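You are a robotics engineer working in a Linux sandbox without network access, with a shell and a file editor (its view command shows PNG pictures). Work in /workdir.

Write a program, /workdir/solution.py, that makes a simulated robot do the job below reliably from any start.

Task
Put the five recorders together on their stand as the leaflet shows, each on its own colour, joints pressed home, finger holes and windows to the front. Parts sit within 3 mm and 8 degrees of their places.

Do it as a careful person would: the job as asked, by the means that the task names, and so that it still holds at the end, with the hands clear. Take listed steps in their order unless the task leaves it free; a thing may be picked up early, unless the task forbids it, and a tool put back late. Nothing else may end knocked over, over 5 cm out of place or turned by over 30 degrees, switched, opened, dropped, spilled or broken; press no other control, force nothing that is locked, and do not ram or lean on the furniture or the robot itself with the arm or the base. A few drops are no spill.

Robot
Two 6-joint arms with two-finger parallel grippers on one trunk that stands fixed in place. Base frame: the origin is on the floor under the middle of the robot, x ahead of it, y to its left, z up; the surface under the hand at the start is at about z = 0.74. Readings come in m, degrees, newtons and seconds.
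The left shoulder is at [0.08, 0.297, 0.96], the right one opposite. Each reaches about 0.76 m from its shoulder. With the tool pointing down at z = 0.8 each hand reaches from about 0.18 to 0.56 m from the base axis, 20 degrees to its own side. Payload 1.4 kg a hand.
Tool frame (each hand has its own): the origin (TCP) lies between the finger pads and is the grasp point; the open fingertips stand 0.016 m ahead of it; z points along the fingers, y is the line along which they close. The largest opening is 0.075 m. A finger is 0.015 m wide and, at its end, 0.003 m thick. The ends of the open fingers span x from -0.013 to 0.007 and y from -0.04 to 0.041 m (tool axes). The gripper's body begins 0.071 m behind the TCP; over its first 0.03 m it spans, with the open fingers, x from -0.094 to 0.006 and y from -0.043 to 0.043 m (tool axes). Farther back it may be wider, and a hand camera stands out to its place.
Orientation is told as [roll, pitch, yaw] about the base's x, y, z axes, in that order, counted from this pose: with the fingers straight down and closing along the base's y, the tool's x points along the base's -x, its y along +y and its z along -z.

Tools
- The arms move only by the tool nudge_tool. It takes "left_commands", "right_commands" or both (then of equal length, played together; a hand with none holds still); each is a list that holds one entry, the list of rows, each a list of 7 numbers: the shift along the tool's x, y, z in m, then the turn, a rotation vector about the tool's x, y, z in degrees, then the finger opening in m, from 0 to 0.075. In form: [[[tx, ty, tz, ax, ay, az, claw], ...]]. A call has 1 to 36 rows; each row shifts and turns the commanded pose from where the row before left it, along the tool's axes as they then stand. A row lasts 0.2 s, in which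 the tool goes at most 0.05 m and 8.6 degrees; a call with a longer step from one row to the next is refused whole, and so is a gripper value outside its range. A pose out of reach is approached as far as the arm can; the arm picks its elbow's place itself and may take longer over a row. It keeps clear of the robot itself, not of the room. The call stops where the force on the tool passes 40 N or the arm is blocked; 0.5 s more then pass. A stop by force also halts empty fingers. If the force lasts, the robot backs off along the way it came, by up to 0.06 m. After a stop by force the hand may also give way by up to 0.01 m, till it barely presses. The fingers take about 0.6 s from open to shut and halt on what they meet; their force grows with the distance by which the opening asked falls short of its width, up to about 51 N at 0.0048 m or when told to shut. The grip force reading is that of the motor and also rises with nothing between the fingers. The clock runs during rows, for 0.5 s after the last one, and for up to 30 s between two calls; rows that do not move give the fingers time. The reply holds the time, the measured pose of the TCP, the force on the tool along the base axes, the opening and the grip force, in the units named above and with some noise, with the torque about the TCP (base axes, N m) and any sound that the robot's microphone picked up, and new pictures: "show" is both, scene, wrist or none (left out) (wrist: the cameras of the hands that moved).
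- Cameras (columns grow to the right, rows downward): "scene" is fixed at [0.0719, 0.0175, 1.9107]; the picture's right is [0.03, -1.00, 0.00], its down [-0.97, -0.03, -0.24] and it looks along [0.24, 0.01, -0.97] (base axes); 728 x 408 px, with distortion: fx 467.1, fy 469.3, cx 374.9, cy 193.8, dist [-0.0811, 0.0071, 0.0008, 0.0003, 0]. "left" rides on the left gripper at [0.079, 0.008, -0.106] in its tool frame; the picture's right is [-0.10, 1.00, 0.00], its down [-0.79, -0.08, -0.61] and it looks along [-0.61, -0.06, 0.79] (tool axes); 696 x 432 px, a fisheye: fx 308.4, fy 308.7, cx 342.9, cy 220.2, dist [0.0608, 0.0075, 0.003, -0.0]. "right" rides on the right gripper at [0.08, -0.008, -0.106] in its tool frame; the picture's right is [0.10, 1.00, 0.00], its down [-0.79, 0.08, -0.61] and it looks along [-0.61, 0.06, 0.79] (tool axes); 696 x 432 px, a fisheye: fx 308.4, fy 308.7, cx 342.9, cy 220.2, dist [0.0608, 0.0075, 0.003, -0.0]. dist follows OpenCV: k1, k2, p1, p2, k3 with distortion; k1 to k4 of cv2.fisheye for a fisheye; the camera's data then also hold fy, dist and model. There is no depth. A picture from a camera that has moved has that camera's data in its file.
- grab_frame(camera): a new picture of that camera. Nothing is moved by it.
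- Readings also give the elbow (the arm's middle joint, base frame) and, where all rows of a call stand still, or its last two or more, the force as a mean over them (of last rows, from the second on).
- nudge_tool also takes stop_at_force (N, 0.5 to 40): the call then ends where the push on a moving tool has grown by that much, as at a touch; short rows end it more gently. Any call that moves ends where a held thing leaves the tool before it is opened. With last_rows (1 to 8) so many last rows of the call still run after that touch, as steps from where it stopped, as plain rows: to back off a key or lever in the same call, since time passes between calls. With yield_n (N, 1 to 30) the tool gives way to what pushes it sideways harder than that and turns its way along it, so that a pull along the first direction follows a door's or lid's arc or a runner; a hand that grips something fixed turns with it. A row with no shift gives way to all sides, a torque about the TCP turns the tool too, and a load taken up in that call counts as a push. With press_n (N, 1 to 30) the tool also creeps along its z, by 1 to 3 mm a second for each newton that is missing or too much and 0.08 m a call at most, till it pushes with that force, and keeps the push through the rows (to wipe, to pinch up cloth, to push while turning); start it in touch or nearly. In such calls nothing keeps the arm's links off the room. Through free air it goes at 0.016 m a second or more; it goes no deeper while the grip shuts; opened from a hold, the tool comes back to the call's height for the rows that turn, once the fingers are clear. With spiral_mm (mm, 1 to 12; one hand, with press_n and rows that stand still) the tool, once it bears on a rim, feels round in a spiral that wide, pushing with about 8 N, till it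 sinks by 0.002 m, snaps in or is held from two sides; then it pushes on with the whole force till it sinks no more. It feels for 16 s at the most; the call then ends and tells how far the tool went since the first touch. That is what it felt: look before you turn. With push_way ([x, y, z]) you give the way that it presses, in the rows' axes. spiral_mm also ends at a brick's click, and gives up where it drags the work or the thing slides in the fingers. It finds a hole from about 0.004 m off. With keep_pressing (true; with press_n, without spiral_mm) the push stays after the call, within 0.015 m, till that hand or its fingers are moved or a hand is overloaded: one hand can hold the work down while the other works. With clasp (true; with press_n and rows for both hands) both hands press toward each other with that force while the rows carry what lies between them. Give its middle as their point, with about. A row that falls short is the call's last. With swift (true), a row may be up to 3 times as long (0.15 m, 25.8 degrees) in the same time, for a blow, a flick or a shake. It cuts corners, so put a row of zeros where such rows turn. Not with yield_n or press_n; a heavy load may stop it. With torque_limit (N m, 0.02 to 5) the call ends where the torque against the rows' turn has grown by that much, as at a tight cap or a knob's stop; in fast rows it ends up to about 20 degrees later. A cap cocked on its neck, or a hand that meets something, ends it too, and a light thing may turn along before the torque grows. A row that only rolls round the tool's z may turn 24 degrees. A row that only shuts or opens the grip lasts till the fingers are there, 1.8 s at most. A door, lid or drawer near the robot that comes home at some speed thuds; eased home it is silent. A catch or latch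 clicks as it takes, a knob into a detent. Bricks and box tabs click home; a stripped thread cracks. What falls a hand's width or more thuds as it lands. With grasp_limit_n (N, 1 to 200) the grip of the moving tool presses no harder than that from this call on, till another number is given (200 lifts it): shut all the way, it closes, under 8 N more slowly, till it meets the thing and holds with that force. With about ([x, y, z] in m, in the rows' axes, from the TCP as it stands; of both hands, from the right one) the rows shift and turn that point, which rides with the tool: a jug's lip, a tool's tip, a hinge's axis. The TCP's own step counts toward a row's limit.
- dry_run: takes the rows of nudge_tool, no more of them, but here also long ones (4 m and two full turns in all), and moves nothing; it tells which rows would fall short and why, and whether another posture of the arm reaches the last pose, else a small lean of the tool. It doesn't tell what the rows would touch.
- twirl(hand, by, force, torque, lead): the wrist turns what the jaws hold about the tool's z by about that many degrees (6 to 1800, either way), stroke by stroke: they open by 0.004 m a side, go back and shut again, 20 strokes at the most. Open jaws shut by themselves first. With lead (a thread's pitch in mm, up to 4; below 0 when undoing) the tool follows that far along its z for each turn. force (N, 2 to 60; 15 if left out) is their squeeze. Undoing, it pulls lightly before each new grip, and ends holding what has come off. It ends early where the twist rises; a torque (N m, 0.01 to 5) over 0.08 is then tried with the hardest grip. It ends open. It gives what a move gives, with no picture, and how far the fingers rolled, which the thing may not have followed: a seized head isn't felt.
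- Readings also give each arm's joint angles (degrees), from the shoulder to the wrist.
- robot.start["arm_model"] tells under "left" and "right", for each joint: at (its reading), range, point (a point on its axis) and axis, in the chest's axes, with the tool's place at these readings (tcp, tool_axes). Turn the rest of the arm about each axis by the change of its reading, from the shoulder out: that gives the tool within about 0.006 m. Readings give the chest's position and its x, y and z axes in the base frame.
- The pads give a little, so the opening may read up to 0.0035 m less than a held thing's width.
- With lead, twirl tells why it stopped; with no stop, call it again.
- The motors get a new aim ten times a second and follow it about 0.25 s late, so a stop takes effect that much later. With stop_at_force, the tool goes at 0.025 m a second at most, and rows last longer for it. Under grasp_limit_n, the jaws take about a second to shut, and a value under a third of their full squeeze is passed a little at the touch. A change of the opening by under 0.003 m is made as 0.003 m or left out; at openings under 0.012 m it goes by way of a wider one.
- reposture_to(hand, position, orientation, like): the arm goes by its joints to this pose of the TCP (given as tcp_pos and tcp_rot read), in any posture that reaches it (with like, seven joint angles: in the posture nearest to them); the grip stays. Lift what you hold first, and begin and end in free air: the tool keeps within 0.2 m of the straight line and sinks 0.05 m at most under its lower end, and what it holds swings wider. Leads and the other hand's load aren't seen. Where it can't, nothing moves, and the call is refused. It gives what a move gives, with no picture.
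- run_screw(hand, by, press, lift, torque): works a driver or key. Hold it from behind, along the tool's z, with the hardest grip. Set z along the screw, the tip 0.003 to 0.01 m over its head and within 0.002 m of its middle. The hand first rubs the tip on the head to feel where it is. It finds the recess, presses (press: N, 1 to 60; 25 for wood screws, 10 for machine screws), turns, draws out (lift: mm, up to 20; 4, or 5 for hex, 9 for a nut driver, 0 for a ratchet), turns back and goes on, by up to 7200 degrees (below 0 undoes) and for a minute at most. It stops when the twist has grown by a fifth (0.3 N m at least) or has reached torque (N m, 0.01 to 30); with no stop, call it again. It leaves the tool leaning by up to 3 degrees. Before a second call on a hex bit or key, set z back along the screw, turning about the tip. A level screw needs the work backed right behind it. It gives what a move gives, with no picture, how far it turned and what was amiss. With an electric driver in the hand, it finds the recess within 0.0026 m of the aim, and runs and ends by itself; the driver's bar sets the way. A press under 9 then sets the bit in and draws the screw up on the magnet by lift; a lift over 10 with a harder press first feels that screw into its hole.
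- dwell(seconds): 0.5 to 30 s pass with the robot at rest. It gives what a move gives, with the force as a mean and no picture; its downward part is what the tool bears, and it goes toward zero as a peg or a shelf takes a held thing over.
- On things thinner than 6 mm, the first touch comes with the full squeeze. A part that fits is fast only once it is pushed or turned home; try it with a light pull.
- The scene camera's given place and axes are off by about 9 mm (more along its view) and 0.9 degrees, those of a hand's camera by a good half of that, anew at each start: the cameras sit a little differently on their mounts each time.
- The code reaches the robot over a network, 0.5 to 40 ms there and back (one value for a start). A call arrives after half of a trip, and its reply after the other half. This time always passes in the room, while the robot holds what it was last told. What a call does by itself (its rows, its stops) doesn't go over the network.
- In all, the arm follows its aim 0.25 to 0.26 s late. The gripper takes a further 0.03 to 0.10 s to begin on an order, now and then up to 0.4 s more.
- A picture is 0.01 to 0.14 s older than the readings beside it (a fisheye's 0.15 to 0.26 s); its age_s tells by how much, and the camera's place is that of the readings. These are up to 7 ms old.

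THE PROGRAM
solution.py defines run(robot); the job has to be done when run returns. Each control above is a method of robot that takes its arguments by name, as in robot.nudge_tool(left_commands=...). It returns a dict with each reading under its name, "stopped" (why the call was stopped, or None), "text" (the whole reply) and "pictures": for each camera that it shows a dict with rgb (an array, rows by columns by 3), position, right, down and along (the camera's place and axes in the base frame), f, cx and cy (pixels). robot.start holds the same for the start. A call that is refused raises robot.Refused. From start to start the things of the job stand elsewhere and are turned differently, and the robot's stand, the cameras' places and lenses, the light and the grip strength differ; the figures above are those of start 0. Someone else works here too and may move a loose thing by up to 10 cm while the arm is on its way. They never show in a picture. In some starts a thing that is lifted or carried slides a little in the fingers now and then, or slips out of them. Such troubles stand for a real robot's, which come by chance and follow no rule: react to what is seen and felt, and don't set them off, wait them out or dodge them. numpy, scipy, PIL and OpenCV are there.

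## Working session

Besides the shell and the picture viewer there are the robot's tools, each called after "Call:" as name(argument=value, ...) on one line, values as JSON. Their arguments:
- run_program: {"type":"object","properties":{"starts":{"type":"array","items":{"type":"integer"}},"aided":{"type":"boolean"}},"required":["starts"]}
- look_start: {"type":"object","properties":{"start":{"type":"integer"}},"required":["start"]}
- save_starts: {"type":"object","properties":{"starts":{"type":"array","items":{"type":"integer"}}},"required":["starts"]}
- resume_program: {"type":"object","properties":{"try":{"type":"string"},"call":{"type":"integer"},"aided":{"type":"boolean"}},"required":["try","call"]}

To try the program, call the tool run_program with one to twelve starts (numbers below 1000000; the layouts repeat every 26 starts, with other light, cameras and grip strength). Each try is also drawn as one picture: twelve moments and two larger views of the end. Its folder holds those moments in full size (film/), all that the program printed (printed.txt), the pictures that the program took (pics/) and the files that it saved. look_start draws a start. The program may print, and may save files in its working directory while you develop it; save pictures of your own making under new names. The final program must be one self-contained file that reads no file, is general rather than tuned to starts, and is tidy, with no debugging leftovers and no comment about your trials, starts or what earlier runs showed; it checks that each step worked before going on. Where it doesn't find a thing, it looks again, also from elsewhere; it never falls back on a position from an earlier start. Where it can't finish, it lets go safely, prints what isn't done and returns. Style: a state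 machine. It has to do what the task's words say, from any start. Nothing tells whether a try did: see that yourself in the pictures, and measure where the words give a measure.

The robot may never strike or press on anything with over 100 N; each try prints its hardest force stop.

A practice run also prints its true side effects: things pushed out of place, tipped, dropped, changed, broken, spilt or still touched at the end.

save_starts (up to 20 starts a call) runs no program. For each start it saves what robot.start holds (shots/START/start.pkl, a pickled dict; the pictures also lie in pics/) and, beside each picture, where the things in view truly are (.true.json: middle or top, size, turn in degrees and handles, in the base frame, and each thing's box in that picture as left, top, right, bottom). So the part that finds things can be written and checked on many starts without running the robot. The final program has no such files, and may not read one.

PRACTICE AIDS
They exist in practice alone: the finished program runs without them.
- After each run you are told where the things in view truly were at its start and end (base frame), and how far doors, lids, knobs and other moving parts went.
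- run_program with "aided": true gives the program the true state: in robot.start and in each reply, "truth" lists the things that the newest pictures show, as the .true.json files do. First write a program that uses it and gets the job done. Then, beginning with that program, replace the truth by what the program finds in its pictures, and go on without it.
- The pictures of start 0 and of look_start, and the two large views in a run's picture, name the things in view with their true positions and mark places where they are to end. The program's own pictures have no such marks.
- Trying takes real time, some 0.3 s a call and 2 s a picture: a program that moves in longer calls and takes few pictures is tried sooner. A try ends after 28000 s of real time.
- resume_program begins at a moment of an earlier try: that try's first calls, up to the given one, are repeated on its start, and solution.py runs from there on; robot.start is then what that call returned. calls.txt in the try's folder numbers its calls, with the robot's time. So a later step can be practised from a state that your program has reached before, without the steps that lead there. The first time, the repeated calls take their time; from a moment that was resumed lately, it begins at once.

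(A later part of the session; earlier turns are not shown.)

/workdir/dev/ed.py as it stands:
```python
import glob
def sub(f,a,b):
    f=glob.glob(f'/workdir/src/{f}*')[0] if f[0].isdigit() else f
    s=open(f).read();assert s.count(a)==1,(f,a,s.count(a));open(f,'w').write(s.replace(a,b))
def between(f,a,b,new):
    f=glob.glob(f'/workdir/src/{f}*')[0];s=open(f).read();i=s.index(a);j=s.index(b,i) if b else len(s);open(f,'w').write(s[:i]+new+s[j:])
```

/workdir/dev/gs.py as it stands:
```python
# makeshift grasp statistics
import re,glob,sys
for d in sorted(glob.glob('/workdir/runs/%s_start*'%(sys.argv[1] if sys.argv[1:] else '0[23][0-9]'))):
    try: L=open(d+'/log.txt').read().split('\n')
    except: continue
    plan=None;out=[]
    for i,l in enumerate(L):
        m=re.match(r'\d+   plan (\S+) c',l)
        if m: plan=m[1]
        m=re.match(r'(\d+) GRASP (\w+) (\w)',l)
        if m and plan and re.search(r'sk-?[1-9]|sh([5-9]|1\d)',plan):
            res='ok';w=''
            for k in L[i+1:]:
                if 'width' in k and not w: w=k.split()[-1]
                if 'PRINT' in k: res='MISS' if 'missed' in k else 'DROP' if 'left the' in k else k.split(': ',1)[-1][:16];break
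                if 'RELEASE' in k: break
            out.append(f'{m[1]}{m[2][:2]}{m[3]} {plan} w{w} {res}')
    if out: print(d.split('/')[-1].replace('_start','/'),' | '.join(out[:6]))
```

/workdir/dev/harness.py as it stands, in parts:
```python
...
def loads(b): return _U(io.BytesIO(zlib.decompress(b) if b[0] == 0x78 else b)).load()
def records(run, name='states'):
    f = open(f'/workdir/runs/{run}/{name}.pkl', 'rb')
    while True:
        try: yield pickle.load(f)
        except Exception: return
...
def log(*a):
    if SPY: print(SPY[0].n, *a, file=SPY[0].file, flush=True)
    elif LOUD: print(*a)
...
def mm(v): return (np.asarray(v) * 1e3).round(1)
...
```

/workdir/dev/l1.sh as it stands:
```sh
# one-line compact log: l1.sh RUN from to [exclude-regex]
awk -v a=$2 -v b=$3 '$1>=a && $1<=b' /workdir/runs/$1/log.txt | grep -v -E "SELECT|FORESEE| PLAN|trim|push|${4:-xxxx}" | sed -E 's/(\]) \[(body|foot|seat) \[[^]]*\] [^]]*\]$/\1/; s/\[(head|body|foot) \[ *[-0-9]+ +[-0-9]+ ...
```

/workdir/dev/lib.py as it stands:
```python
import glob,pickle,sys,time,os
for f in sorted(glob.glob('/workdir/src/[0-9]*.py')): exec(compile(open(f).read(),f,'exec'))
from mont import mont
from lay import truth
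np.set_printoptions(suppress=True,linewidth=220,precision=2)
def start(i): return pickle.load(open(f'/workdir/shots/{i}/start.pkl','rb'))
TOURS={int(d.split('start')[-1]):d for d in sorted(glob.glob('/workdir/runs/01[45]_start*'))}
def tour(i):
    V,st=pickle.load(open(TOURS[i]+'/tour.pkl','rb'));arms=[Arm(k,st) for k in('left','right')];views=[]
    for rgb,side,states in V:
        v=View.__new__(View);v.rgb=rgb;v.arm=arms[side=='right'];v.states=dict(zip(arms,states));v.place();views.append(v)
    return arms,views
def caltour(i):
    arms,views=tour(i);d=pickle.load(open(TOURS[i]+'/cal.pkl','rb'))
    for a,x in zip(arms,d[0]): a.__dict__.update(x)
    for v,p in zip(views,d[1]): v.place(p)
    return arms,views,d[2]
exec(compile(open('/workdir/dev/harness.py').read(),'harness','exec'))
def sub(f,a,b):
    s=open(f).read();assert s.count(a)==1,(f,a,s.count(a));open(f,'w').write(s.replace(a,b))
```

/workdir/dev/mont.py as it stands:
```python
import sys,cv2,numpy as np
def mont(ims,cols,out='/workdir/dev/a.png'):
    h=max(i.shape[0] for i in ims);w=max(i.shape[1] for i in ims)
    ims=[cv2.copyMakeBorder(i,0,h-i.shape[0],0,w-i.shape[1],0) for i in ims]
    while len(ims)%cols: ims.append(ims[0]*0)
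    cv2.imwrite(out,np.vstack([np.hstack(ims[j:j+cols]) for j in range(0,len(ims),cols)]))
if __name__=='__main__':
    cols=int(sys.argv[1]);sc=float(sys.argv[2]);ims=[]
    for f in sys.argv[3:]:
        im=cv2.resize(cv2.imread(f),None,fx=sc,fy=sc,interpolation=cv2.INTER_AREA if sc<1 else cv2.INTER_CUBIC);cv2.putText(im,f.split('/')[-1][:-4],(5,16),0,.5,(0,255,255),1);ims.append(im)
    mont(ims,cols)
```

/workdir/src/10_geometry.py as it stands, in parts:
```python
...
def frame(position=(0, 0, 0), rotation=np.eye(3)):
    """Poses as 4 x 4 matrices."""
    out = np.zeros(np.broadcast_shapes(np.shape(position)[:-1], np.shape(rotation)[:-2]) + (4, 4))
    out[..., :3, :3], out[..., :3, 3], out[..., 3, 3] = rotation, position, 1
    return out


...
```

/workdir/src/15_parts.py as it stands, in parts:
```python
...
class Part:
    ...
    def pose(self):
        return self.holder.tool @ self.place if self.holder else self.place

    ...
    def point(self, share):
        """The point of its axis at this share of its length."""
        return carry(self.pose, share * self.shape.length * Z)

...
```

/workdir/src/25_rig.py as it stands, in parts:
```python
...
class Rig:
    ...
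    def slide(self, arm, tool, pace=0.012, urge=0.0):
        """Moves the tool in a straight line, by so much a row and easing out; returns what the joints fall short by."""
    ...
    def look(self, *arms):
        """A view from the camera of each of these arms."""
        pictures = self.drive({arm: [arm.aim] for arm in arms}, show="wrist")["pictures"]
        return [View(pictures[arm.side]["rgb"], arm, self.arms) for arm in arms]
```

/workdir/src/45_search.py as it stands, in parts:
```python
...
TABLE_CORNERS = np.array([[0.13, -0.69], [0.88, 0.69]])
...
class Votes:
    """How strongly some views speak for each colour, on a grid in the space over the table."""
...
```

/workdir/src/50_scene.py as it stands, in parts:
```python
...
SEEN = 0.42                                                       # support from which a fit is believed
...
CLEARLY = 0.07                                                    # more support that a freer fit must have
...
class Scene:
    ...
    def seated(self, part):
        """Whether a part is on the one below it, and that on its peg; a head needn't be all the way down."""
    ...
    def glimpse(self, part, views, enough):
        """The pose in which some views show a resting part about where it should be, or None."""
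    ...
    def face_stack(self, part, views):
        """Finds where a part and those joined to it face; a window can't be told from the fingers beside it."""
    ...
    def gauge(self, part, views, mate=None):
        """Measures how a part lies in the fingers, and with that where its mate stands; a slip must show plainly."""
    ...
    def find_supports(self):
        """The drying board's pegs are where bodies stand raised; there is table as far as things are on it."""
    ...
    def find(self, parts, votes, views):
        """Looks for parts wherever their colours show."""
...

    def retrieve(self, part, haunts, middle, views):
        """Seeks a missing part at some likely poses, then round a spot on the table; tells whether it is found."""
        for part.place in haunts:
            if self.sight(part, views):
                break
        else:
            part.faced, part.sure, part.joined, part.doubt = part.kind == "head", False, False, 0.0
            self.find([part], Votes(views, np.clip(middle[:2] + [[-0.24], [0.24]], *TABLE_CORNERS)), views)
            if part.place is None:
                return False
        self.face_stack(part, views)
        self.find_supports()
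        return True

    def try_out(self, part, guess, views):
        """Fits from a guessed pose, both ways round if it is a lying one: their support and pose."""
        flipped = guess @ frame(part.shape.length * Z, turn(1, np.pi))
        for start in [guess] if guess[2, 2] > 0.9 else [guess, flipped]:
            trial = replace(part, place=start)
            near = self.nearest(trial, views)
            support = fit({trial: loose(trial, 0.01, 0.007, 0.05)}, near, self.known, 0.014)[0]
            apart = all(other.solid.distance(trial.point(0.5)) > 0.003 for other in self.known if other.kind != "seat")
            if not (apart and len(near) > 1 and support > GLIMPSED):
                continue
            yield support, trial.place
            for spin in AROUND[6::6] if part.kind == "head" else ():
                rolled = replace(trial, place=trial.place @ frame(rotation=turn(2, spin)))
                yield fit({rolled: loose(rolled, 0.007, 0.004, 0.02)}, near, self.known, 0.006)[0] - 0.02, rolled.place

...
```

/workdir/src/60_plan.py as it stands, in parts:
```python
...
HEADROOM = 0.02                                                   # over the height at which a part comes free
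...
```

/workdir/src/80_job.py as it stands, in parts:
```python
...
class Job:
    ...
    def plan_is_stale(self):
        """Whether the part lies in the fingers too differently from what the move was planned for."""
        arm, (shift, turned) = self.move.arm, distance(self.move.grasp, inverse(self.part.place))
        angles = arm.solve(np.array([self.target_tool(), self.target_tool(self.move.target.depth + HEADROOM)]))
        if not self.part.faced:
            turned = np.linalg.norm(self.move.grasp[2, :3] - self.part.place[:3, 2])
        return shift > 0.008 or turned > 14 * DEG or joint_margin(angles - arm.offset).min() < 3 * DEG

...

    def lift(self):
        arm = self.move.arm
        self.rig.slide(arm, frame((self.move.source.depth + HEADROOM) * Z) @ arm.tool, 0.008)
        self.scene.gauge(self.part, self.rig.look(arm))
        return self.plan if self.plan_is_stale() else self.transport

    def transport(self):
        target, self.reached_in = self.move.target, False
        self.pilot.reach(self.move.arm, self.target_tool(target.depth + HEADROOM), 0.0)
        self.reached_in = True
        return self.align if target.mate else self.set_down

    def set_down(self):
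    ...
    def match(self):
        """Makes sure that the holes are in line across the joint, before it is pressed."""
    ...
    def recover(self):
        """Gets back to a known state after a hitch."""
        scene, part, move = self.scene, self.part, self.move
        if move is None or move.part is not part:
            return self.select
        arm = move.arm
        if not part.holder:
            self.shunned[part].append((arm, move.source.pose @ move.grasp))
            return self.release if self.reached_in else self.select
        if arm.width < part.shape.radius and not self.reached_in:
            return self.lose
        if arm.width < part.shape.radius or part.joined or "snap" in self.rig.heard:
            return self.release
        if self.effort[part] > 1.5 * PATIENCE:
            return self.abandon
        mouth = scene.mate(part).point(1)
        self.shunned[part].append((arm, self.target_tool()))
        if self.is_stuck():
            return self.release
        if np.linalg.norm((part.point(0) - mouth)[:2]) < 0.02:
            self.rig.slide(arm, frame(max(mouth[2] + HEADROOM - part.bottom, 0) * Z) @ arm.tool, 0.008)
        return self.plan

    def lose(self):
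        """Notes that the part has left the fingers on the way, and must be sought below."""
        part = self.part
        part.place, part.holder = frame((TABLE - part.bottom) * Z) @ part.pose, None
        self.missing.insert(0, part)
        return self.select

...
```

Call:
run_program(starts=[37,46,72,32,33,34,38,39,41])

```text
start 37: the program ran to its end; ended at 1519 s after 663 calls; force stops 0; side effects: none; picture: runs/037_start37/film.png
truly, at the start (base frame, m): red recorder foot middle [0.351, -0.073, 0.765], turned 24.0 degrees; cream recorder foot middle [0.336, -0.255, 0.773], turned -122.0 degrees; brown recorder foot middle [0.421, -0.372, 0.773], turned -112.0 degrees; blue recorder foot middle [0.375, 0.103, 0.773], turned -32.0 degrees; green recorder foot middle [0.288, -0.375, 0.765], turned 71.0 degrees; red recorder body middle [0.504, -0.354, 0.817], turned -73.0 degrees; red recorder head middle [0.292, 0.028, 0.753], turned 180.0 degrees; cream recorder body middle [0.571, -0.316, 0.835], turned -110.0 degrees; cream recorder head middle [0.405, 0.29, 0.755], turned -52.0 degrees; brown recorder body middle [0.582, -0.446, 0.835], turned -65.0 degrees; brown recorder head middle [0.641, 0.024, 0.755], turned 76.0 degrees; blue recorder body middle [0.577, -0.381, 0.835], turned -95.0 degrees; blue recorder head middle [0.682, 0.447, 0.755], turned 12.0 degrees; green recorder body middle [0.51, -0.419, 0.817], turned -57.0 degrees; green recorder head middle [0.298, 0.327, 0.753], turned -88.0 degrees; recorder stand middle [0.5, -0.05, 0.773], turned -90.0 degrees
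truly, at the end (base frame, m): red recorder foot middle [0.5, 0.098, 0.789], turned -90.0 degrees; cream recorder foot middle [0.5, 0.024, 0.797], turned -88.0 degrees; brown recorder foot middle [0.5, -0.05, 0.797], turned -91.0 degrees; blue recorder foot middle [0.5, -0.124, 0.797], turned -88.0 degrees; green recorder foot middle [0.5, -0.198, 0.789], turned -90.0 degrees; red recorder body middle [0.5, 0.098, 0.866], turned -90.0 degrees; red recorder head middle [0.5, 0.098, 0.961], turned -89.0 degrees; cream recorder body middle [0.5, 0.024, 0.896], turned -87.0 degrees; cream recorder head middle [0.5, 0.024, 1.019], turned -89.0 degrees; brown recorder body middle [0.5, -0.05, 0.896], turned -91.0 degrees; brown recorder head middle [0.5, -0.05, 1.019], turned -90.0 degrees; blue recorder body middle [0.5, -0.124, 0.896], turned -88.0 degrees; blue recorder head middle [0.5, -0.125, 1.019], turned -88.0 degrees; green recorder body middle [0.5, -0.198, 0.866], turned -89.0 degrees; green recorder head middle [0.5, -0.198, 0.96], turned -92.0 degrees
calls 663 real 1979 wait 1764 cpu 80 MB 291

start 46: the program ran to its end; ended at 1670 s after 707 calls; force stops 0; side effects: none; picture: runs/037_start46/film.png
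truly, at the start (base frame, m): red recorder foot middle [0.776, 0.335, 0.765], turned -160.0 degrees; cream recorder foot middle [0.373, 0.01, 0.773], turned 13.0 degrees; brown recorder foot middle [0.666, -0.379, 0.773], turned 2.0 degrees; blue recorder foot middle [0.566, 0.324, 0.773], turned 36.0 degrees; green recorder foot middle [0.447, -0.08, 0.765], turned -53.0 degrees; red recorder body middle [0.442, -0.26, 0.817], turned -71.0 degrees; red recorder head middle [0.36, 0.244, 0.753], turned 64.0 degrees; cream recorder body middle [0.508, -0.219, 0.835], turned -108.0 degrees; cream recorder head middle [0.424, 0.229, 0.755], turned 60.0 degrees; brown recorder body middle [0.524, -0.348, 0.835], turned -63.0 degrees; brown recorder head middle [0.444, 0.134, 0.755], turned -124.0 degrees; blue recorder body middle [0.516, -0.283, 0.835], turned -93.0 degrees; blue recorder head middle [0.704, 0.235, 0.755], turned -1.0 degrees; green recorder body middle [0.451, -0.325, 0.817], turned -55.0 degrees; green recorder head middle [0.491, 0.497, 0.753], turned -63.0 degrees; drying board middle [0.481, -0.288, 0.762], turned -83.0 degrees
truly, at the end (base frame, m): red recorder foot middle [0.55, 0.198, 0.789], turned -90.0 degrees; cream recorder foot middle [0.55, 0.125, 0.797], turned -89.0 degrees; brown recorder foot middle [0.55, 0.05, 0.797], turned -91.0 degrees; blue recorder foot middle [0.55, -0.024, 0.797], turned -92.0 degrees; green recorder foot middle [0.55, -0.098, 0.789], turned -92.0 degrees; red recorder body middle [0.55, 0.198, 0.866], turned -90.0 degrees; red recorder head middle [0.55, 0.198, 0.961], turned -88.0 degrees; cream recorder body middle [0.55, 0.125, 0.896], turned -90.0 degrees; cream recorder head middle [0.55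, 0.124, 1.019], turned -88.0 degrees; brown recorder body middle [0.55, 0.05, 0.896], turned -93.0 degrees; brown recorder head middle [0.55, 0.05, 1.019], turned -92.0 degrees; blue recorder body middle [0.55, -0.024, 0.896], turned -92.0 degrees; blue recorder head middle [0.55, -0.024, 1.019], turned -91.0 degrees; green recorder body middle [0.551, -0.098, 0.866], turned -90.0 degrees; green recorder head middle [0.55, -0.098, 0.96], turned -90.0 degrees
calls 707 real 2117 wait 1902 cpu 82 MB 295

start 72: the program ran to its end; ended at 1745 s after 757 calls; force stops 0; side effects: none; picture: runs/037_start72/film.png
truly, at the start (base frame, m): red recorder foot middle [0.776, 0.335, 0.765], turned -160.0 degrees; cream recorder foot middle [0.373, 0.01, 0.773], turned 13.0 degrees; brown recorder foot middle [0.666, -0.379, 0.773], turned 2.0 degrees; blue recorder foot middle [0.566, 0.324, 0.773], turned 36.0 degrees; green recorder foot middle [0.447, -0.08, 0.765], turned -53.0 degrees; red recorder body middle [0.442, -0.26, 0.817], turned -71.0 degrees; red recorder head middle [0.36, 0.244, 0.753], turned 64.0 degrees; cream recorder body middle [0.508, -0.219, 0.835], turned -108.0 degrees; cream recorder head middle [0.424, 0.229, 0.755], turned 60.0 degrees; brown recorder body middle [0.524, -0.348, 0.835], turned -63.0 degrees; brown recorder head middle [0.444, 0.134, 0.755], turned -124.0 degrees; blue recorder body middle [0.516, -0.283, 0.835], turned -93.0 degrees; blue recorder head middle [0.704, 0.235, 0.755], turned -1.0 degrees; green recorder body middle [0.451, -0.325, 0.817], turned -55.0 degrees; green recorder head middle [0.491, 0.497, 0.753], turned -63.0 degrees; drying board middle [0.481, -0.288, 0.762],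 turned -83.0 degrees
truly, at the end (base frame, m): red recorder foot middle [0.55, 0.198, 0.789], turned -89.0 degrees; cream recorder foot middle [0.55, 0.124, 0.797], turned -90.0 degrees; brown recorder foot middle [0.55, 0.05, 0.797], turned -88.0 degrees; blue recorder foot middle [0.551, -0.024, 0.797], turned -91.0 degrees; green recorder foot middle [0.55, -0.099, 0.789], turned -90.0 degrees; red recorder body middle [0.55, 0.198, 0.866], turned -90.0 degrees; red recorder head middle [0.55, 0.198, 0.96], turned -89.0 degrees; cream recorder body middle [0.55, 0.124, 0.896], turned -90.0 degrees; cream recorder head middle [0.55, 0.124, 1.019], turned -91.0 degrees; brown recorder body middle [0.55, 0.05, 0.896], turned -89.0 degrees; brown recorder head middle [0.55, 0.05, 1.019], turned -93.0 degrees; blue recorder body middle [0.551, -0.024, 0.896], turned -90.0 degrees; blue recorder head middle [0.551, -0.024, 1.019], turned -86.0 degrees; green recorder body middle [0.55, -0.099, 0.866], turned -90.0 degrees; green recorder head middle [0.55, -0.099, 0.961], turned -90.0 degrees
calls 757 real 2202 wait 1973 cpu 91 MB 393

start 32: the program ran to its end; ended at 1666 s after 726 calls; force stops 0; side effects: none; picture: runs/037_start32/film.png
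truly, at the start (base frame, m): red recorder foot middle [0.41, 0.088, 0.765], turned -86.0 degrees; cream recorder foot middle [0.322, 0.054, 0.773], turned 46.0 degrees; brown recorder foot middle [0.356, -0.229, 0.773], turned 27.0 degrees; blue recorder foot middle [0.609, 0.354, 0.773], turned -98.0 degrees; green recorder foot middle [0.372, -0.548, 0.765], turned -140.0 degrees; red recorder body middle [0.489, -0.384, 0.817], turned -59.0 degrees; red recorder head middle [0.382, 0.337, 0.753], turned 77.0 degrees; cream recorder body middle [0.545, -0.332, 0.835], turned -96.0 degrees; cream recorder head middle [0.402, -0.076, 0.755], turned -110.0 degrees; brown recorder body middle [0.587, -0.455, 0.835], turned -51.0 degrees; brown recorder head middle [0.586, 0.204, 0.755], turned 168.0 degrees; blue recorder body middle [0.566, -0.393, 0.835], turned -81.0 degrees; blue recorder head middle [0.507, 0.482, 0.755], turned -137.0 degrees; green recorder body middle [0.511, -0.447, 0.817], turned -43.0 degrees; green recorder head middle [0.752, 0.359, 0.753], turned 150.0 degrees; drying board middle [0.533, -0.404, 0.762], turned -71.0 degrees
truly, at the end (base frame, m): red recorder foot middle [0.5, 0.098, 0.789], turned -91.0 degrees; cream recorder foot middle [0.501, 0.024, 0.797], turned -88.0 degrees; brown recorder foot middle [0.5, -0.05, 0.797], turned -90.0 degrees; blue recorder foot middle [0.5, -0.124, 0.797], turned -90.0 degrees; green recorder foot middle [0.501, -0.198, 0.789], turned -89.0 degrees; red recorder body middle [0.5, 0.098, 0.866], turned -90.0 degrees; red recorder head middle [0.5, 0.098, 0.96], turned -90.0 degrees; cream recorder body middle [0.501, 0.024, 0.896], turned -86.0 degrees; cream recorder head middle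 [0.501, 0.024, 1.019], turned -91.0 degrees; brown recorder body middle [0.5, -0.05, 0.896], turned -90.0 degrees; brown recorder head middle [0.5, -0.05, 1.019], turned -91.0 degrees; blue recorder body middle [0.5, -0.124, 0.896], turned -90.0 degrees; blue recorder head middle [0.5, -0.124, 1.019], turned -93.0 degrees; green recorder body middle [0.501, -0.198, 0.866], turned -90.0 degrees; green recorder head middle [0.501, -0.198, 0.961], turned -90.0 degrees; drying board middle [0.533, -0.404, 0.762], turned -71.0 degrees
calls 726 real 2173 wait 1906 cpu 122 MB 271

start 33: the program ran to its end; ended at 1603 s after 718 calls; force stops 0; side effects: none; picture: runs/037_start33/film.png
truly, at the start (base frame, m): red recorder foot middle [0.564, 0.185, 0.765], turned -167.0 degrees; cream recorder foot middle [0.319, -0.384, 0.773], turned -87.0 degrees; brown recorder foot middle [0.413, -0.197, 0.773], turned -101.0 degrees; blue recorder foot middle [0.587, 0.268, 0.773], turned -102.0 degrees; green recorder foot middle [0.345, -0.093, 0.765], turned 153.0 degrees; red recorder body middle [0.576, -0.329, 0.817], turned -77.0 degrees; red recorder head middle [0.395, 0.144, 0.753], turned 138.0 degrees; cream recorder body middle [0.646, -0.297, 0.835], turned -114.0 degrees; cream recorder head middle [0.403, -0.002, 0.755], turned 95.0 degrees; brown recorder body middle [0.647, -0.427, 0.835], turned -69.0 degrees; brown recorder head middle [0.331, 0.441, 0.755], turned -55.0 degrees; blue recorder body middle [0.646, -0.362, 0.835], turned -99.0 degrees; blue recorder head middle [0.489, 0.419, 0.755], turned -79.0 degrees; green recorder body middle [0.577, -0.395, 0.817], turned -61.0 degrees; green recorder head middle [0.362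, 0.246, 0.753], turned -27.0 degrees; recorder stand middle [0.5, -0.05, 0.773], turned -90.0 degrees
truly, at the end (base frame, m): red recorder foot middle [0.5, 0.098, 0.789], turned -92.0 degrees; cream recorder foot middle [0.5, 0.024, 0.797], turned -91.0 degrees; brown recorder foot middle [0.5, -0.05, 0.797], turned -90.0 degrees; blue recorder foot middle [0.5, -0.124, 0.797], turned -89.0 degrees; green recorder foot middle [0.501, -0.198, 0.789], turned -89.0 degrees; red recorder body middle [0.5, 0.098, 0.866], turned -91.0 degrees; red recorder head middle [0.499, 0.098, 0.961], turned -90.0 degrees; cream recorder body middle [0.5, 0.024, 0.896], turned -89.0 degrees; cream recorder head middle [0.5, 0.024, 1.019], turned -90.0 degrees; brown recorder body middle [0.5, -0.05, 0.896], turned -90.0 degrees; brown recorder head middle [0.5, -0.05, 1.019], turned -87.0 degrees; blue recorder body middle [0.5, -0.124, 0.896], turned -89.0 degrees; blue recorder head middle [0.499, -0.124, 1.019], turned -89.0 degrees; green recorder body middle [0.501, -0.198, 0.866], turned -89.0 degrees; green recorder head middle [0.5, -0.198, 0.96], turned -89.0 degrees
calls 718 real 2121 wait 1908 cpu 84 MB 270

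start 34: the program ran to its end; ended at 1746 s after 759 calls; force stops 0; side effects: none; picture: runs/037_start34/film.png
truly, at the start (base frame, m): red recorder foot middle [0.29, 0.125, 0.765], turned 113.0 degrees; cream recorder foot middle [0.625, -0.501, 0.773], turned 169.0 degrees; brown recorder foot middle [0.312, -0.171, 0.773], turned 106.0 degrees; blue recorder foot middle [0.371, -0.011, 0.773], turned -53.0 degrees; green recorder foot middle [0.313, -0.343, 0.765], turned 72.0 degrees; red recorder body middle [0.499, -0.282, 0.817], turned -88.0 degrees; red recorder head middle [0.515, 0.494, 0.753], turned -27.0 degrees; cream recorder body middle [0.573, -0.264, 0.835], turned -125.0 degrees; cream recorder head middle [0.508, 0.27, 0.755], turned -143.0 degrees; brown recorder body middle [0.55, -0.391, 0.835], turned -80.0 degrees; brown recorder head middle [0.615, 0.075, 0.755], turned -99.0 degrees; blue recorder body middle [0.562, -0.328, 0.835], turned -110.0 degrees; blue recorder head middle [0.312, 0.446, 0.755], turned 65.0 degrees; green recorder body middle [0.487, -0.347, 0.817], turned -72.0 degrees; green recorder head middle [0.51, 0.37, 0.753], turned -166.0 degrees; drying board middle [0.527, -0.321, 0.762], turned -100.0 degrees
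truly, at the end (base frame, m): red recorder foot middle [0.5, 0.148, 0.789], turned -88.0 degrees; cream recorder foot middle [0.5, 0.074, 0.797], turned -87.0 degrees; brown recorder foot middle [0.5, 0.0, 0.797], turned -88.0 degrees; blue recorder foot middle [0.5, -0.074, 0.797], turned -89.0 degrees; green recorder foot middle [0.5, -0.148, 0.789], turned -90.0 degrees; red recorder body middle [0.5, 0.148, 0.866], turned -89.0 degrees; red recorder head middle [0.5, 0.148, 0.961], turned -87.0 degrees; cream recorder body middle [0.5, 0.074, 0.896], turned -88.0 degrees; cream recorder head middle [0.5, 0.074, 1.019], turned -90.0 degrees; brown recorder body middle [0.5, 0.0, 0.896], turned -88.0 degrees; brown recorder head middle [0.5, 0.0, 1.019], turned -88.0 degrees; blue recorder body middle [0.5, -0.074, 0.896], turned -91.0 degrees; blue recorder head middle [0.5, -0.074, 1.019], turned -91.0 degrees; green recorder body middle [0.5, -0.148, 0.866], turned -91.0 degrees; green recorder head middle [0.5, -0.148, 0.96], turned -88.0 degrees
calls 759 real 2204 wait 1974 cpu 93 MB 305

start 38: the program ran to its end; ended at 1498 s after 651 calls; force stops 0; side effects: none; picture: runs/037_start38/film.png
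truly, at the start (base frame, m): red recorder foot middle [0.306, 0.131, 0.765], turned 122.0 degrees; cream recorder foot middle [0.421, -0.461, 0.773], turned 12.0 degrees; brown recorder foot middle [0.302, -0.068, 0.773], turned 160.0 degrees; blue recorder foot middle [0.525, 0.313, 0.773], turned 59.0 degrees; green recorder foot middle [0.374, -0.293, 0.765], turned -143.0 degrees; red recorder body middle [0.472, -0.239, 0.817], turned -82.0 degrees; red recorder head middle [0.43, 0.312, 0.753], turned -8.0 degrees; cream recorder body middle [0.544, -0.212, 0.835], turned -119.0 degrees; cream recorder head middle [0.583, 0.419, 0.755], turned -68.0 degrees; brown recorder body middle [0.536, -0.341, 0.835], turned -74.0 degrees; brown recorder head middle [0.281, 0.031, 0.755], turned 117.0 degrees; blue recorder body middle [0.54, -0.277, 0.835], turned -104.0 degrees; blue recorder head middle [0.538, 0.146, 0.755], turned 52.0 degrees; green recorder body middle [0.468, -0.305, 0.817], turned -66.0 degrees; green recorder head middle [0.363, 0.479, 0.753], turned 67.0 degrees; recorder stand middle [0.4, 0.05, 0.773], turned -90.0 degrees
truly, at the end (base frame, m): red recorder foot middle [0.399, 0.198, 0.789], turned -90.0 degrees; cream recorder foot middle [0.4, 0.124, 0.797], turned -89.0 degrees; brown recorder foot middle [0.399, 0.05, 0.797], turned -89.0 degrees; blue recorder foot middle [0.4, -0.024, 0.797], turned -90.0 degrees; green recorder foot middle [0.4, -0.098, 0.789], turned -89.0 degrees; red recorder body middle [0.399, 0.198, 0.866], turned -89.0 degrees; red recorder head middle [0.399, 0.198, 0.96], turned -90.0 degrees; cream recorder body middle [0.4, 0.124, 0.896], turned -90.0 degrees; cream recorder head middle [0.4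, 0.124, 1.019], turned -88.0 degrees; brown recorder body middle [0.399, 0.05, 0.896], turned -92.0 degrees; brown recorder head middle [0.399, 0.05, 1.019], turned -92.0 degrees; blue recorder body middle [0.4, -0.024, 0.896], turned -90.0 degrees; blue recorder head middle [0.4, -0.024, 1.019], turned -89.0 degrees; green recorder body middle [0.4, -0.098, 0.866], turned -89.0 degrees; green recorder head middle [0.4, -0.098, 0.96], turned -88.0 degrees
calls 651 real 2010 wait 1799 cpu 79 MB 334

start 39: the program ran to its end; ended at 1816 s after 792 calls; force stops 0; side effects: none; picture: runs/037_start39/film.png
truly, at the start (base frame, m): red recorder foot middle [0.247, 0.442, 0.765], turned -104.0 degrees; cream recorder foot middle [0.267, 0.032, 0.773], turned 114.0 degrees; brown recorder foot middle [0.284, -0.102, 0.773], turned -99.0 degrees; blue recorder foot middle [0.625, 0.541, 0.773], turned 27.0 degrees; green recorder foot middle [0.434, -0.382, 0.765], turned 96.0 degrees; red recorder body middle [0.453, -0.213, 0.817], turned -68.0 degrees; red recorder head middle [0.319, 0.162, 0.753], turned -89.0 degrees; cream recorder body middle [0.517, -0.17, 0.835], turned -105.0 degrees; cream recorder head middle [0.436, 0.419, 0.755], turned -163.0 degrees; brown recorder body middle [0.539, -0.298, 0.835], turned -60.0 degrees; brown recorder head middle [0.272, 0.333, 0.755], turned -49.0 degrees; blue recorder body middle [0.528, -0.234, 0.835], turned -90.0 degrees; blue recorder head middle [0.409, 0.336, 0.755], turned -152.0 degrees; green recorder body middle [0.465, -0.278, 0.817], turned -52.0 degrees; green recorder head middle [0.489, 0.345, 0.753], turned 30.0 degrees; recorder stand middle [0.45, 0.1, 0.773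], turned -90.0 degrees
truly, at the end (base frame, m): red recorder foot middle [0.45, 0.248, 0.789], turned -88.0 degrees; cream recorder foot middle [0.45, 0.174, 0.797], turned -89.0 degrees; brown recorder foot middle [0.449, 0.1, 0.797], turned -89.0 degrees; blue recorder foot middle [0.45, 0.026, 0.797], turned -93.0 degrees; green recorder foot middle [0.45, -0.048, 0.789], turned -87.0 degrees; red recorder body middle [0.45, 0.248, 0.866], turned -88.0 degrees; red recorder head middle [0.45, 0.248, 0.961], turned -88.0 degrees; cream recorder body middle [0.45, 0.174, 0.896], turned -90.0 degrees; cream recorder head middle [0.451, 0.175, 1.019], turned -89.0 degrees; brown recorder body middle [0.449, 0.1, 0.896], turned -91.0 degrees; brown recorder head middle [0.449, 0.1, 1.019], turned -88.0 degrees; blue recorder body middle [0.45, 0.026, 0.896], turned -91.0 degrees; blue recorder head middle [0.45, 0.026, 1.019], turned -87.0 degrees; green recorder body middle [0.45, -0.048, 0.866], turned -86.0 degrees; green recorder head middle [0.45, -0.048, 0.961], turned -93.0 degrees
calls 792 real 2189 wait 1961 cpu 94 MB 271

start 41: the program ran to its end; ended at 1876 s after 799 calls; force stops 0; side effects: none; picture: runs/037_start41/film.png
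truly, at the start (base frame, m): red recorder foot middle [0.594, 0.112, 0.765], turned -44.0 degrees; cream recorder foot middle [0.247, -0.322, 0.773], turned 143.0 degrees; brown recorder foot middle [0.602, -0.351, 0.773], turned 143.0 degrees; blue recorder foot middle [0.292, 0.2, 0.773], turned 27.0 degrees; green recorder foot middle [0.312, -0.069, 0.765], turned -119.0 degrees; red recorder body middle [0.343, -0.232, 0.817], turned -91.0 degrees; red recorder head middle [0.349, 0.372, 0.753], turned -74.0 degrees; cream recorder body middle [0.418, -0.216, 0.835], turned -128.0 degrees; cream recorder head middle [0.317, 0.526, 0.755], turned 169.0 degrees; brown recorder body middle [0.39, -0.343, 0.835], turned -83.0 degrees; brown recorder head middle [0.518, 0.498, 0.755], turned -117.0 degrees; blue recorder body middle [0.404, -0.28, 0.835], turned -113.0 degrees; blue recorder head middle [0.362, 0.461, 0.755], turned 174.0 degrees; green recorder body middle [0.329, -0.296, 0.817], turned -75.0 degrees; green recorder head middle [0.306, 0.118, 0.753], turned 16.0 degrees; drying board middle [0.37, -0.272, 0.762], turned -103.0 degrees
truly, at the end (base frame, m): red recorder foot middle [0.45, 0.198, 0.789], turned -88.0 degrees; cream recorder foot middle [0.45, 0.124, 0.797], turned -90.0 degrees; brown recorder foot middle [0.45, 0.05, 0.797], turned -91.0 degrees; blue recorder foot middle [0.45, -0.024, 0.797], turned -92.0 degrees; green recorder foot middle [0.45, -0.098, 0.789], turned -88.0 degrees; red recorder body middle [0.45, 0.198, 0.866], turned -90.0 degrees; red recorder head middle [0.45, 0.198, 0.961], turned -88.0 degrees; cream recorder body middle [0.45, 0.124, 0.896], turned -90.0 degrees; cream recorder head middle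 [0.45, 0.124, 1.019], turned -90.0 degrees; brown recorder body middle [0.45, 0.05, 0.896], turned -92.0 degrees; brown recorder head middle [0.45, 0.05, 1.019], turned -94.0 degrees; blue recorder body middle [0.45, -0.024, 0.896], turned -90.0 degrees; blue recorder head middle [0.45, -0.024, 1.019], turned -90.0 degrees; green recorder body middle [0.45, -0.098, 0.866], turned -88.0 degrees; green recorder head middle [0.45, -0.099, 0.961], turned -90.0 degrees; drying board middle [0.37, -0.272, 0.762], turned -102.0 degrees
calls 799 real 2337 wait 2118 cpu 93 MB 277
```

```bash
cd /workdir; cp -r src dev/src_good1; cat src/[0-9]*.py > solution.py; rm -rf runs/037*/pics runs/03[67]*/film; python dev/sm.py 037; cd dev; python gs.py 037
```

```text
== 037_start32 ['726', 'REPORT'] grh44 ref60 crf95 brf115 blf135 grf160 reb187 crb219 brb258 blb298 grb336 reh367 crh425 brh509 blh590 grh650
   52 lift (green head): it isn't seen in the fingers as it should be
   570 insert (brown head): it has missed the tenon
== 037_start33 ['718', 'REPORT'] ref44 crf73 brf94 blf132 grf160 reb198 crb237 brb266 blb309 grb351 reh387 crh461 brh529 blh578 grh636 blh706
   283 insert (brown body): it doesn't slide on
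== 037_start34 ['759', 'REPORT'] crf44 brh53 ref70 crf90 brf130 blf163 grf187 reb212 crb259 brb293 blb321 grb420 reh451 crh504 brh604 blh634 grh679
   44 LOCATE crf
   340 insert (blue body): it doesn't slide on
   351 insert (blue body): it doesn't slide on
   366 insert (blue body): it doesn't slide on
   521 LOCATE crh
== 037_start37 ['663', 'REPORT'] brh44 ref62 crf113 brf135 blf159 grf182 reb217 crb244 brb276 blb307 grb336 reh367 crh440 brh495 blh530 grh594
   81 align (red foot): it isn't seen in the fingers as it should be
== 037_start38 ['651', 'REPORT'] crh44 blh64 ref81 crf103 brf157 blf176 grf215 reb240 crb272 brb303 blb341 grb373 reh409 crh458 brh488 blh550 grh580 brh640

== 037_start39 ['792', 'REPORT'] ref44 crf72 brf94 blf129 grf184 reb208 crb258 brb285 blb314 grb345 reh373 crh452 brh547 blh621 grh693 crh779
   383 lift (red head): stopped in row 6 (left hand): the held thing left the tool; the commanded pose is no
   393 grasp (red head): the fingers have missed it
   398 LOCATE reh
== 037_start41 ['799', 'REPORT'] ref44 crf70 brf109 blf149 grf172 reb239 crb275 brb307 blb352 grb385 reh419 crh463 brh512 blh644 grh700
   329 insert (brown body): it doesn't slide on
   514 LOCATE brh
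   527 LOCATE brh
== 037_start46 ['707', 'REPORT'] blh44 ref65 crf132 brf162 blf202 grf229 reb253 crb284 brb320 blb353 grb392 reh421 crh487 brh503 crh513 brh549 blh608 grh640
   503 LOCATE brh
== 037_start72 ['757', 'REPORT'] blh44 ref64 crf93 brf136 blf187 grf223 reb251 crb308 brb343 blb379 grb422 reh457 crh504 brh553 blh660 grh691
   579 transport (brown head): stopped in row 6 (left hand): the held thing left the tool; the commanded pos
   579 LOCATE brh
037/32 47grh L140/0.05(sk-15,ro3,sh7)l w27.7 it isn't seen in
037/34 55brh L65/0.65(sk0,ro-22,sh9)t w29.2 ok
037/37 47brh R-40/0.86(sk0,ro-13,sh6)t w28.6 ok
037/38 47crh L55/0.55(sk0,ro-12,sh8)t w28.3 ok
037/46 47blh L-50/0.85(sk0,ro-28,sh8)t w29.6 ok
037/72 47blh L-50/0.55(sk0,ro-29,sh8)t w24.4 ok | 623brh L65/0.33(sk0,ro-14,sh9)! w24.8 ok
```

```bash
cd /workdir; sh dev/l1.sh 037_start39 373 412 'face'; echo; sh dev/l1.sh 037_start72 566 592 'face'; echo; sh dev/l1.sh 037_start32 47 60 'face'; echo;  sh dev/l1.sh 037_start37 72 90 'face'; echo; sh dev/l1.sh 037_start41 512 545 'face|gone'; ls runs/037_start39; tail -3 runs/037_start39/printed.txt
```

```text
373 sight body 0.51 d[-0 -0 0.5] r0.2; plan L65/0.74t c3.0 1.3s; APPROACH;376 sight head 0.65 d[-0.2 -0.3 0.4] r0.1; GRASP;380 width 26.0; LIFT;381 reply [('stopped', 'stopped in row 6 (left hand): the held thing left the tool; the commanded pose is now the measured one'), ('stopped in row 6 (left hand)', 'the held thing left the tool; the commanded pose is now the measured one')];383 PRINT lift (red head): stopped in row 6 (left hand): the held thing left the tool; the commanded pose is now the measured one; RECOVER; RELEASE;385 CHECK ;386 sight head 0.16 d[1.4 -1.2 0.1] r0.1; sight head 0.33 d[-8.9 5.2 -4.7] r3.9; gone red head 0.32 d[0 0.1 -0.2] r0.0; gone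 red head 0.34 d[0.2 -0.2 -1.1] r0.8; plan L60/0.58t c2.2 1.3s; APPROACH;388 sight head 0.28 d[-1.1 1.4 -0.5] r0.2; sight head 0.33 d[-0.7 0.9 -2.5] r0.5; gone red head 0.31 d[0 -0.1 -0.2] r0.0; GRASP;393 width 0.0; PRINT grasp (red head): the fingers have missed it; RECOVER; RELEASE;395 CHECK ;396 sight head 0.17 d[-1.8 0.2 -0] r0.2; sight head 0.32 d[9.2 -4.2 -2.7] r3.5; gone red head 0.31 d[0.1 -0.1 -0.2] r0.0; plan L-50/0.58(sk0,ro15,sh4)t c2.8 1.3s; APPROACH;398 sight head 0.25 d[3 0.5 -0.6] r0.8; sight head 0.27 d[4.1 -2.4 -2] r2.4; gone red head 0.25 d[3 0.5 -0.6] r0.8; gone red head 0.27 d[4.1 -2.4 -2] r2.4; LOCATE;408 sight head 0.16 d[-4.6 -1.5 -1.5] r1.8; sight head 0.55 d[5.2 -6.7 -19.5] r3.7; plan L-90/0.55l c6.1 2.2s; APPROACH;410 sight head 0.57 d[1.8 -0.4 0.1] r0.2; GRASP;

566 CHECK ;567 sight head 0.61 d[-0.7 1.5 -1.3] r0.4; plan L55/0.39t c3.3 1.1s; APPROACH;569 sight head 0.63 d[0.7 -1.9 0.3] r0.3; GRASP;574 width 27.4; LIFT;576 gauge head 0.54 d[0.9 -0.6 1.4] r1.2; TRANSPORT;577 reply [('stopped', 'stopped in row 6 (left hand): the held thing left the tool; the commanded pose is now the measured one'), ('stopped in row 6 (left hand)', 'the held thing left the tool; the commanded pose is now the measured one')];579 PRINT transport (brown head): stopped in row 6 (left hand): the held thing left the tool; the commanded pose is now the measured one; RECOVER; LOSE; LOCATE;589 sight head 0.07 d[0.3 -1.1 0.3] r0.4; sight head 0.08 d[-1.9 1.6 1] r5.0; sight head 0.00 d[0 0 0.] r0.0; sight head 0.00 d[0 0 0.] r0.0; plan L-90/0.55l c6.5 1.9s; APPROACH;591 sight head 0.61 d[-0.4 -0.7 -0.5] r0.4; GRASP;

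47 sight head 0.47 d[0.2 -0.5 -0.9] r0.5; GRASP;50 width 27.7; LIFT;52 gauge head 0.17 d[0 0.5 1.3] r2.5; PRINT lift (green head): it isn't seen in the fingers as it should be; RECOVER; plan L140/0.05(sk-15,ro2,sh8)l c6.4 1.9s; TRANSPORT;54 SET_DOWN ;55 gauge head 0.17 d[0.2 0.4 0.8] r3.5; gauge head 0.32 d[1.7 -1.5 4.3] r0.7;57 RELEASE ;59 CHECK ;60 sight head 0.40 d[0.6 -0.4 -0.6] r0.9; sight head 0.46 d[3 -1.7 -1.1] r1.5; plan L30/0.85! c0.0 0.2s; APPROACH;

73 gauge foot 0.52 d[0.5 0.3 -0.1] r0.4 seat 0.45 d[0.3 0.8 0.1] r0.4;81 gauge foot 0.53 d[-0.2 0.1 -0.6] r0.6 seat 0.17 d[0.1 -0.4 0.3] r0.3; gauge foot 0.54 d[-0.3 0.1 -0.6] r0.7 seat 0.18 d[0 -0.4 0.3] r0.3; gauge foot 0.54 d[-0.2 0 -0.6] r0.7 seat 0.18 d[0 -0.4 0.3] r0.3; gauge foot 0.54 d[-0.2 0.1 11.3] r0.8 seat 0.18 d[0 -0.4 0.2] r0.3; gauge foot 0.55 d[-0.2 0 -12.5] r0.7 seat 0.18 d[0 -0.4 0.3] r0.3; gauge foot 0.54 d[4.7 13.8 -2.8] r20.6 seat 0.18 d[0 -0.4 0.3] r0.3; gauge foot 0.54 d[-5.1 -13.6 -3.6] r19.2 seat 0.18 d[0 -0.4 0.2] r0.3; PRINT align (red foot): it isn't seen in the fingers as it should be; RECOVER;82 plan L30/0.84! c0.6 0.1s; TRANSPORT;84 ALIGN ;86 gauge foot 0.48 d[-0.3 0.2 -0] r0.6 seat 0.46 d[0.3 -0.5 0.3] r0.3;

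512 sight head 0.56 d[0.5 0.3 0.4] r0.2; plan L90/0.27l c5.8 1.2s; APPROACH;514 sight head 0.11 d[-0.6 -0.3 -0.1] r0.1; sight head 0.12 d[6.2 -1.8 -1.3] r5.1; LOCATE;524 sight head 0.11 d[0.1 0.9 -0.3] r0.1; sight head 0.12 d[-5.5 1.1 0.6] r2.5; sight head 0.30 d[-0.8 -0 1] r0.1; sight head 0.31 d[-0.3 -0.9 2] r0.8; plan L60/0.27! c0.3 0.2s; APPROACH;527 sight head 0.17 d[-0.6 2.2 -0.5] r0.1; sight head 0.18 d[-4.6 4 -2.5] r0.0; LOCATE;537 sight head 0.23 d[-1.5 0.2 -0.6] r0.0; sight head 0.25 d[-1.4 0.8 -1.2] r0.8; sight head 0.22 d[-0.4 -0.6 -0] r0.0; sight head 0.23 d[-2.4 3.4 0.4] r0.7;
calls.pkl
calls.txt
film.png
log.txt
looks.pkl
printed.txt
solution.py
states.pkl
calls 792 real 2189 wait 1961 cpu 94 MB 271
```

```bash
cd /workdir/dev; cat > sl.py <<'E'
# large in-hand corrections: sl.py GLOB
import re,glob,sys,numpy as np
for d in sorted(glob.glob('/workdir/runs/%s_start*'%sys.argv[1])):
    out=[];st='';last={}
    for l in open(d+'/log.txt'):
        m=re.match(r'(\d+) ([A-Z_]+) (\w+) (\w)',l)
        if m: st=m[2][:2].lower()+':'+m[3][:2]+m[4]
        m=re.match(r'(\d+)   gauge \w+ (\S+) d\[([^]]*)\] r(\S+)',l)
        if m: last[m[1]]=(st,m[2],np.array(m[3].split(),float),float(m[4]))
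    for n,(st,s,dd,r) in last.items():
        if abs(dd[2])>3.5 or r>7 or np.linalg.norm(dd)>8: out.append(f'{n}{st} {s} {dd.round().astype(int).tolist()} r{r:.0f}'.replace(', ',','))
    print(d.split('/')[-1].replace('_start','/'),' | '.join(out[:7]))
E
python sl.py '03[67]'; cat > z6.py <<'E'
from lib import *
for run,n0 in(('036_start37',53),('036_start37',470),('037_start72',577),('037_start39',381)):
    R={r[0]:r for r in records(run,'calls') if n0-4<=r[0]<=n0+1}
    s=R[n0][4][0].split('_')[0]
    print(run,*[f"{n} t{r[2]['clock']:.1f} {mm(r[2][s+'_tcp_pos']).round().astype(int)} w{r[2][s+'_grip_width']*1e3:.0f} f{r[2][s+'_grasp_force']:.0f}" for n,r in R.items()],sep=' | ')
    for n,st,b in records(run):
        if n>n0+8 and st=='grasp': j=loads(b);print('   next',n,j.part,mm(j.part.point(.5)),j.part.pose[2,:3].round(1));break
E
python z6.py
```

```text
036/35 
036/36 
036/37 495se:blh 0.46 [-5,-10,2] r8
036/40 
036/44 470li:brh 0.56 [4,2,-7] r4
036/46 
036/49 69li:brh 0.52 [-1,8,0] r4 | 86li:blh 0.27 [0,0,-4] r2 | 237li:reb 0.57 [-2,3,-8] r5 | 240al:reb 0.53 [2,-4,-4] r1
036/55 
037/32 55se:grh 0.32 [2,-2,4] r1
037/33 
037/34 
037/37 81al:ref 0.54 [-5,-14,-4] r19
037/38 419se:reh 0.45 [2,7,1] r9
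037/39 219li:reb 0.60 [0,2,-9] r5
037/41 
037/46 
037/72 260li:reb 0.61 [0,3,-10] r6 | 670li:blh 0.57 [0,-4,-6] r2
036_start37 | 49 t134.5 [626 -21 762] w42 f0 | 50 t135.6 [626 -21 762] w29 f57 | 51 t137.5 [626 -22 780] w29 f57 | 52 t138.2 [626 -22 780] w29 f57 | 53 t140.4 [588 -10 973] w0 f44 | 54 t141.1 [591 -11 970] w0 f44
   next 90 brown foot [ 420.4 -368.4  772.6] [-0. -0.  1.]
036_start37 | 466 t1087.7 [674 451 765] w48 f0 | 467 t1088.8 [674 451 765] w25 f57 | 468 t1090.7 [669 449 777] w25 f57 | 469 t1091.4 [669 449 777] w25 f57 | 470 t1093.8 [602 333 828] w0 f40 | 471 t1094.6 [602 333 828] w0 f40
   next 488 blue head [652.9 350.2 755.5] [-0.2 -1.  -0. ]
037_start72 | 573 t1317.4 [392 107 756] w49 f0 | 574 t1318.5 [392 108 756] w27 f55 | 575 t1320.2 [392 109 775] w27 f56 | 576 t1320.9 [392 109 775] w27 f55 | 577 t1323.3 [403 138 959] w0 f42 | 578 t1324.0 [403 138 959] w0 f42
   next 591 brown head [416.   26.1 754. ] [0.7 0.7 0. ]
037_start39 | 377 t933.8 [314 194 785] w44 f0 | 378 t935.5 [314 186 764] w44 f0 | 379 t936.8 [317 183 764] w44 f0 | 380 t937.9 [317 183 764] w26 f51 | 381 t939.9 [326 180 792] w0 f37 | 382 t940.6 [326 180 792] w0 f37
   next 410 red head [323.3 161.6 753. ] [-0.1  1.   0. ]
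```

```bash
cd /workdir/dev; python - <<'E'
from ed import *
between('50','    def retrieve(','    def try_out(','''    def retrieve(self, part, haunts, middle, views):
        """Seeks a missing part at some likely poses and round a spot on the table; tells whether it is found."""
        def haunted(enough):
            places = (self.glimpse(replace(part, place=haunt), views, enough) for haunt in haunts)
            return next((place for place in places if place is not None), None)

        part.place = haunted(SEEN)
        if part.place is None:
            part.faced, part.sure, part.doubt = part.kind == "head", False, 0.0
            self.find([part], Votes(views, np.clip(middle[:2] + [[-0.24], [0.24]], *TABLE_CORNERS)), views)
        if part.place is None:
            part.place = haunted(SEEN - CLEARLY)
        part.joined &= self.seated(part)
        if part.place is None:
            return False
        self.face_stack(part, views)
        self.find_supports()
        return True

''')
between('80','    def lift(','    def transport(','''    def lift(self):
        """Raises the part till it is free, however it has slid in the fingers."""
        part, arm, source = self.part, self.move.arm, self.move.source
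        free = part.bottom + source.depth
        for _ in range(3):
            self.rig.slide(arm, frame((free + HEADROOM - part.bottom) * Z) @ arm.tool, 0.008)
            self.scene.gauge(part, self.rig.look(arm))
            if part.bottom > free + HEADROOM / 4:
                break
        return self.plan if self.plan_is_stale() else self.transport

''')
sub('80','''        if arm.width < part.shape.radius and not self.reached_in:
''','''        if arm.width < part.shape.radius and not (part.joined or scene.seated(part)):
''')
sub('80','''        """Notes that the part has left the fingers on the way, and must be sought below."""
        part = self.part
''','''        """Notes that the part has left the fingers, and must be sought below."""
        part, self.reached_in = self.part, False
''')
E
cd ..; sh dev/l1.sh 037_start34 321 420 'face|sight'
```

```text
321 plan R30/0.66! c0.0 0.2s; APPROACH;323 GRASP ;328 width 20.8; LIFT;330 gauge body 0.57 d[-0.1 0.5 -0.7] r0.3; TRANSPORT;331 ALIGN ;333 gauge body 0.59 d[-0.5 -0.1 0.2] r0.3 foot 0.58 d[-1 -0.4 -0.2] r0.1;337 gauge body 0.59 d[0 -0.1 0.1] r0.1 foot 0.52 d[-0 -0.1 -0.3] r0.2; INSERT;340 PRINT insert (blue body): it doesn't slide on; RECOVER;341 plan R30/0.69! c0.7 0.1s; TRANSPORT;342 ALIGN ;344 gauge body 0.53 d[-0.1 -0.1 -0.1] r0.3 foot 0.60 d[-0.7 0.4 0.9] r0.3;348 gauge body 0.55 d[0 -0 0.5] r0.0 foot 0.55 d[-0.1 0.2 -0.2] r0.4; INSERT;351 PRINT insert (blue body): it doesn't slide on; RECOVER;352 plan R30/0.69! c1.4 0.1s; TRANSPORT;353 ALIGN ;355 gauge body 0.59 d[-0.5 -0.5 -0.4] r0.2 foot 0.62 d[1.1 -0.1 0.3] r0.4;363 gauge body 0.58 d[-0.1 0.1 0.4] r0.2 foot 0.55 d[-0.2 -0.2 -0.4] r0.2; INSERT;366 PRINT insert (blue body): it doesn't slide on; RECOVER;367 plan R30/0.69s c1.9 0.1s; TRANSPORT;368 ALIGN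 ;370 gauge body 0.63 d[-0.5 -0.1 -0.8] r0.5 foot 0.56 d[0.3 0.4 0.3] r0.0;382 gauge body 0.62 d[0.1 0.1 0.4] r0.1 foot 0.49 d[-0 0 -0.2] r0.1; INSERT;385 RELEASE ;386 reply [('right hand out of reach, approached as far as the arm can', "row 1 (row 1: the arm can't take that pose from this posture; short by 0.0 m and 3.0 degrees)")];389 CHECK ;390 plan R40/0.66! c0.2 0.2s; APPROACH;392 GRASP ;395 width 20.8; TWIST;396 MATCH ;400 PRESS ;406 reply [('heard', 'snap')];407 RELEASE ;409 CHECK ;410 plan L60/0.52! c0.0 0.2s; APPROACH;413 GRASP ;416 width 20.0; TWIST;417 RELEASE ;419 CHECK ;420 plan R30/0.80! c0.0 0.3s; APPROACH;
```

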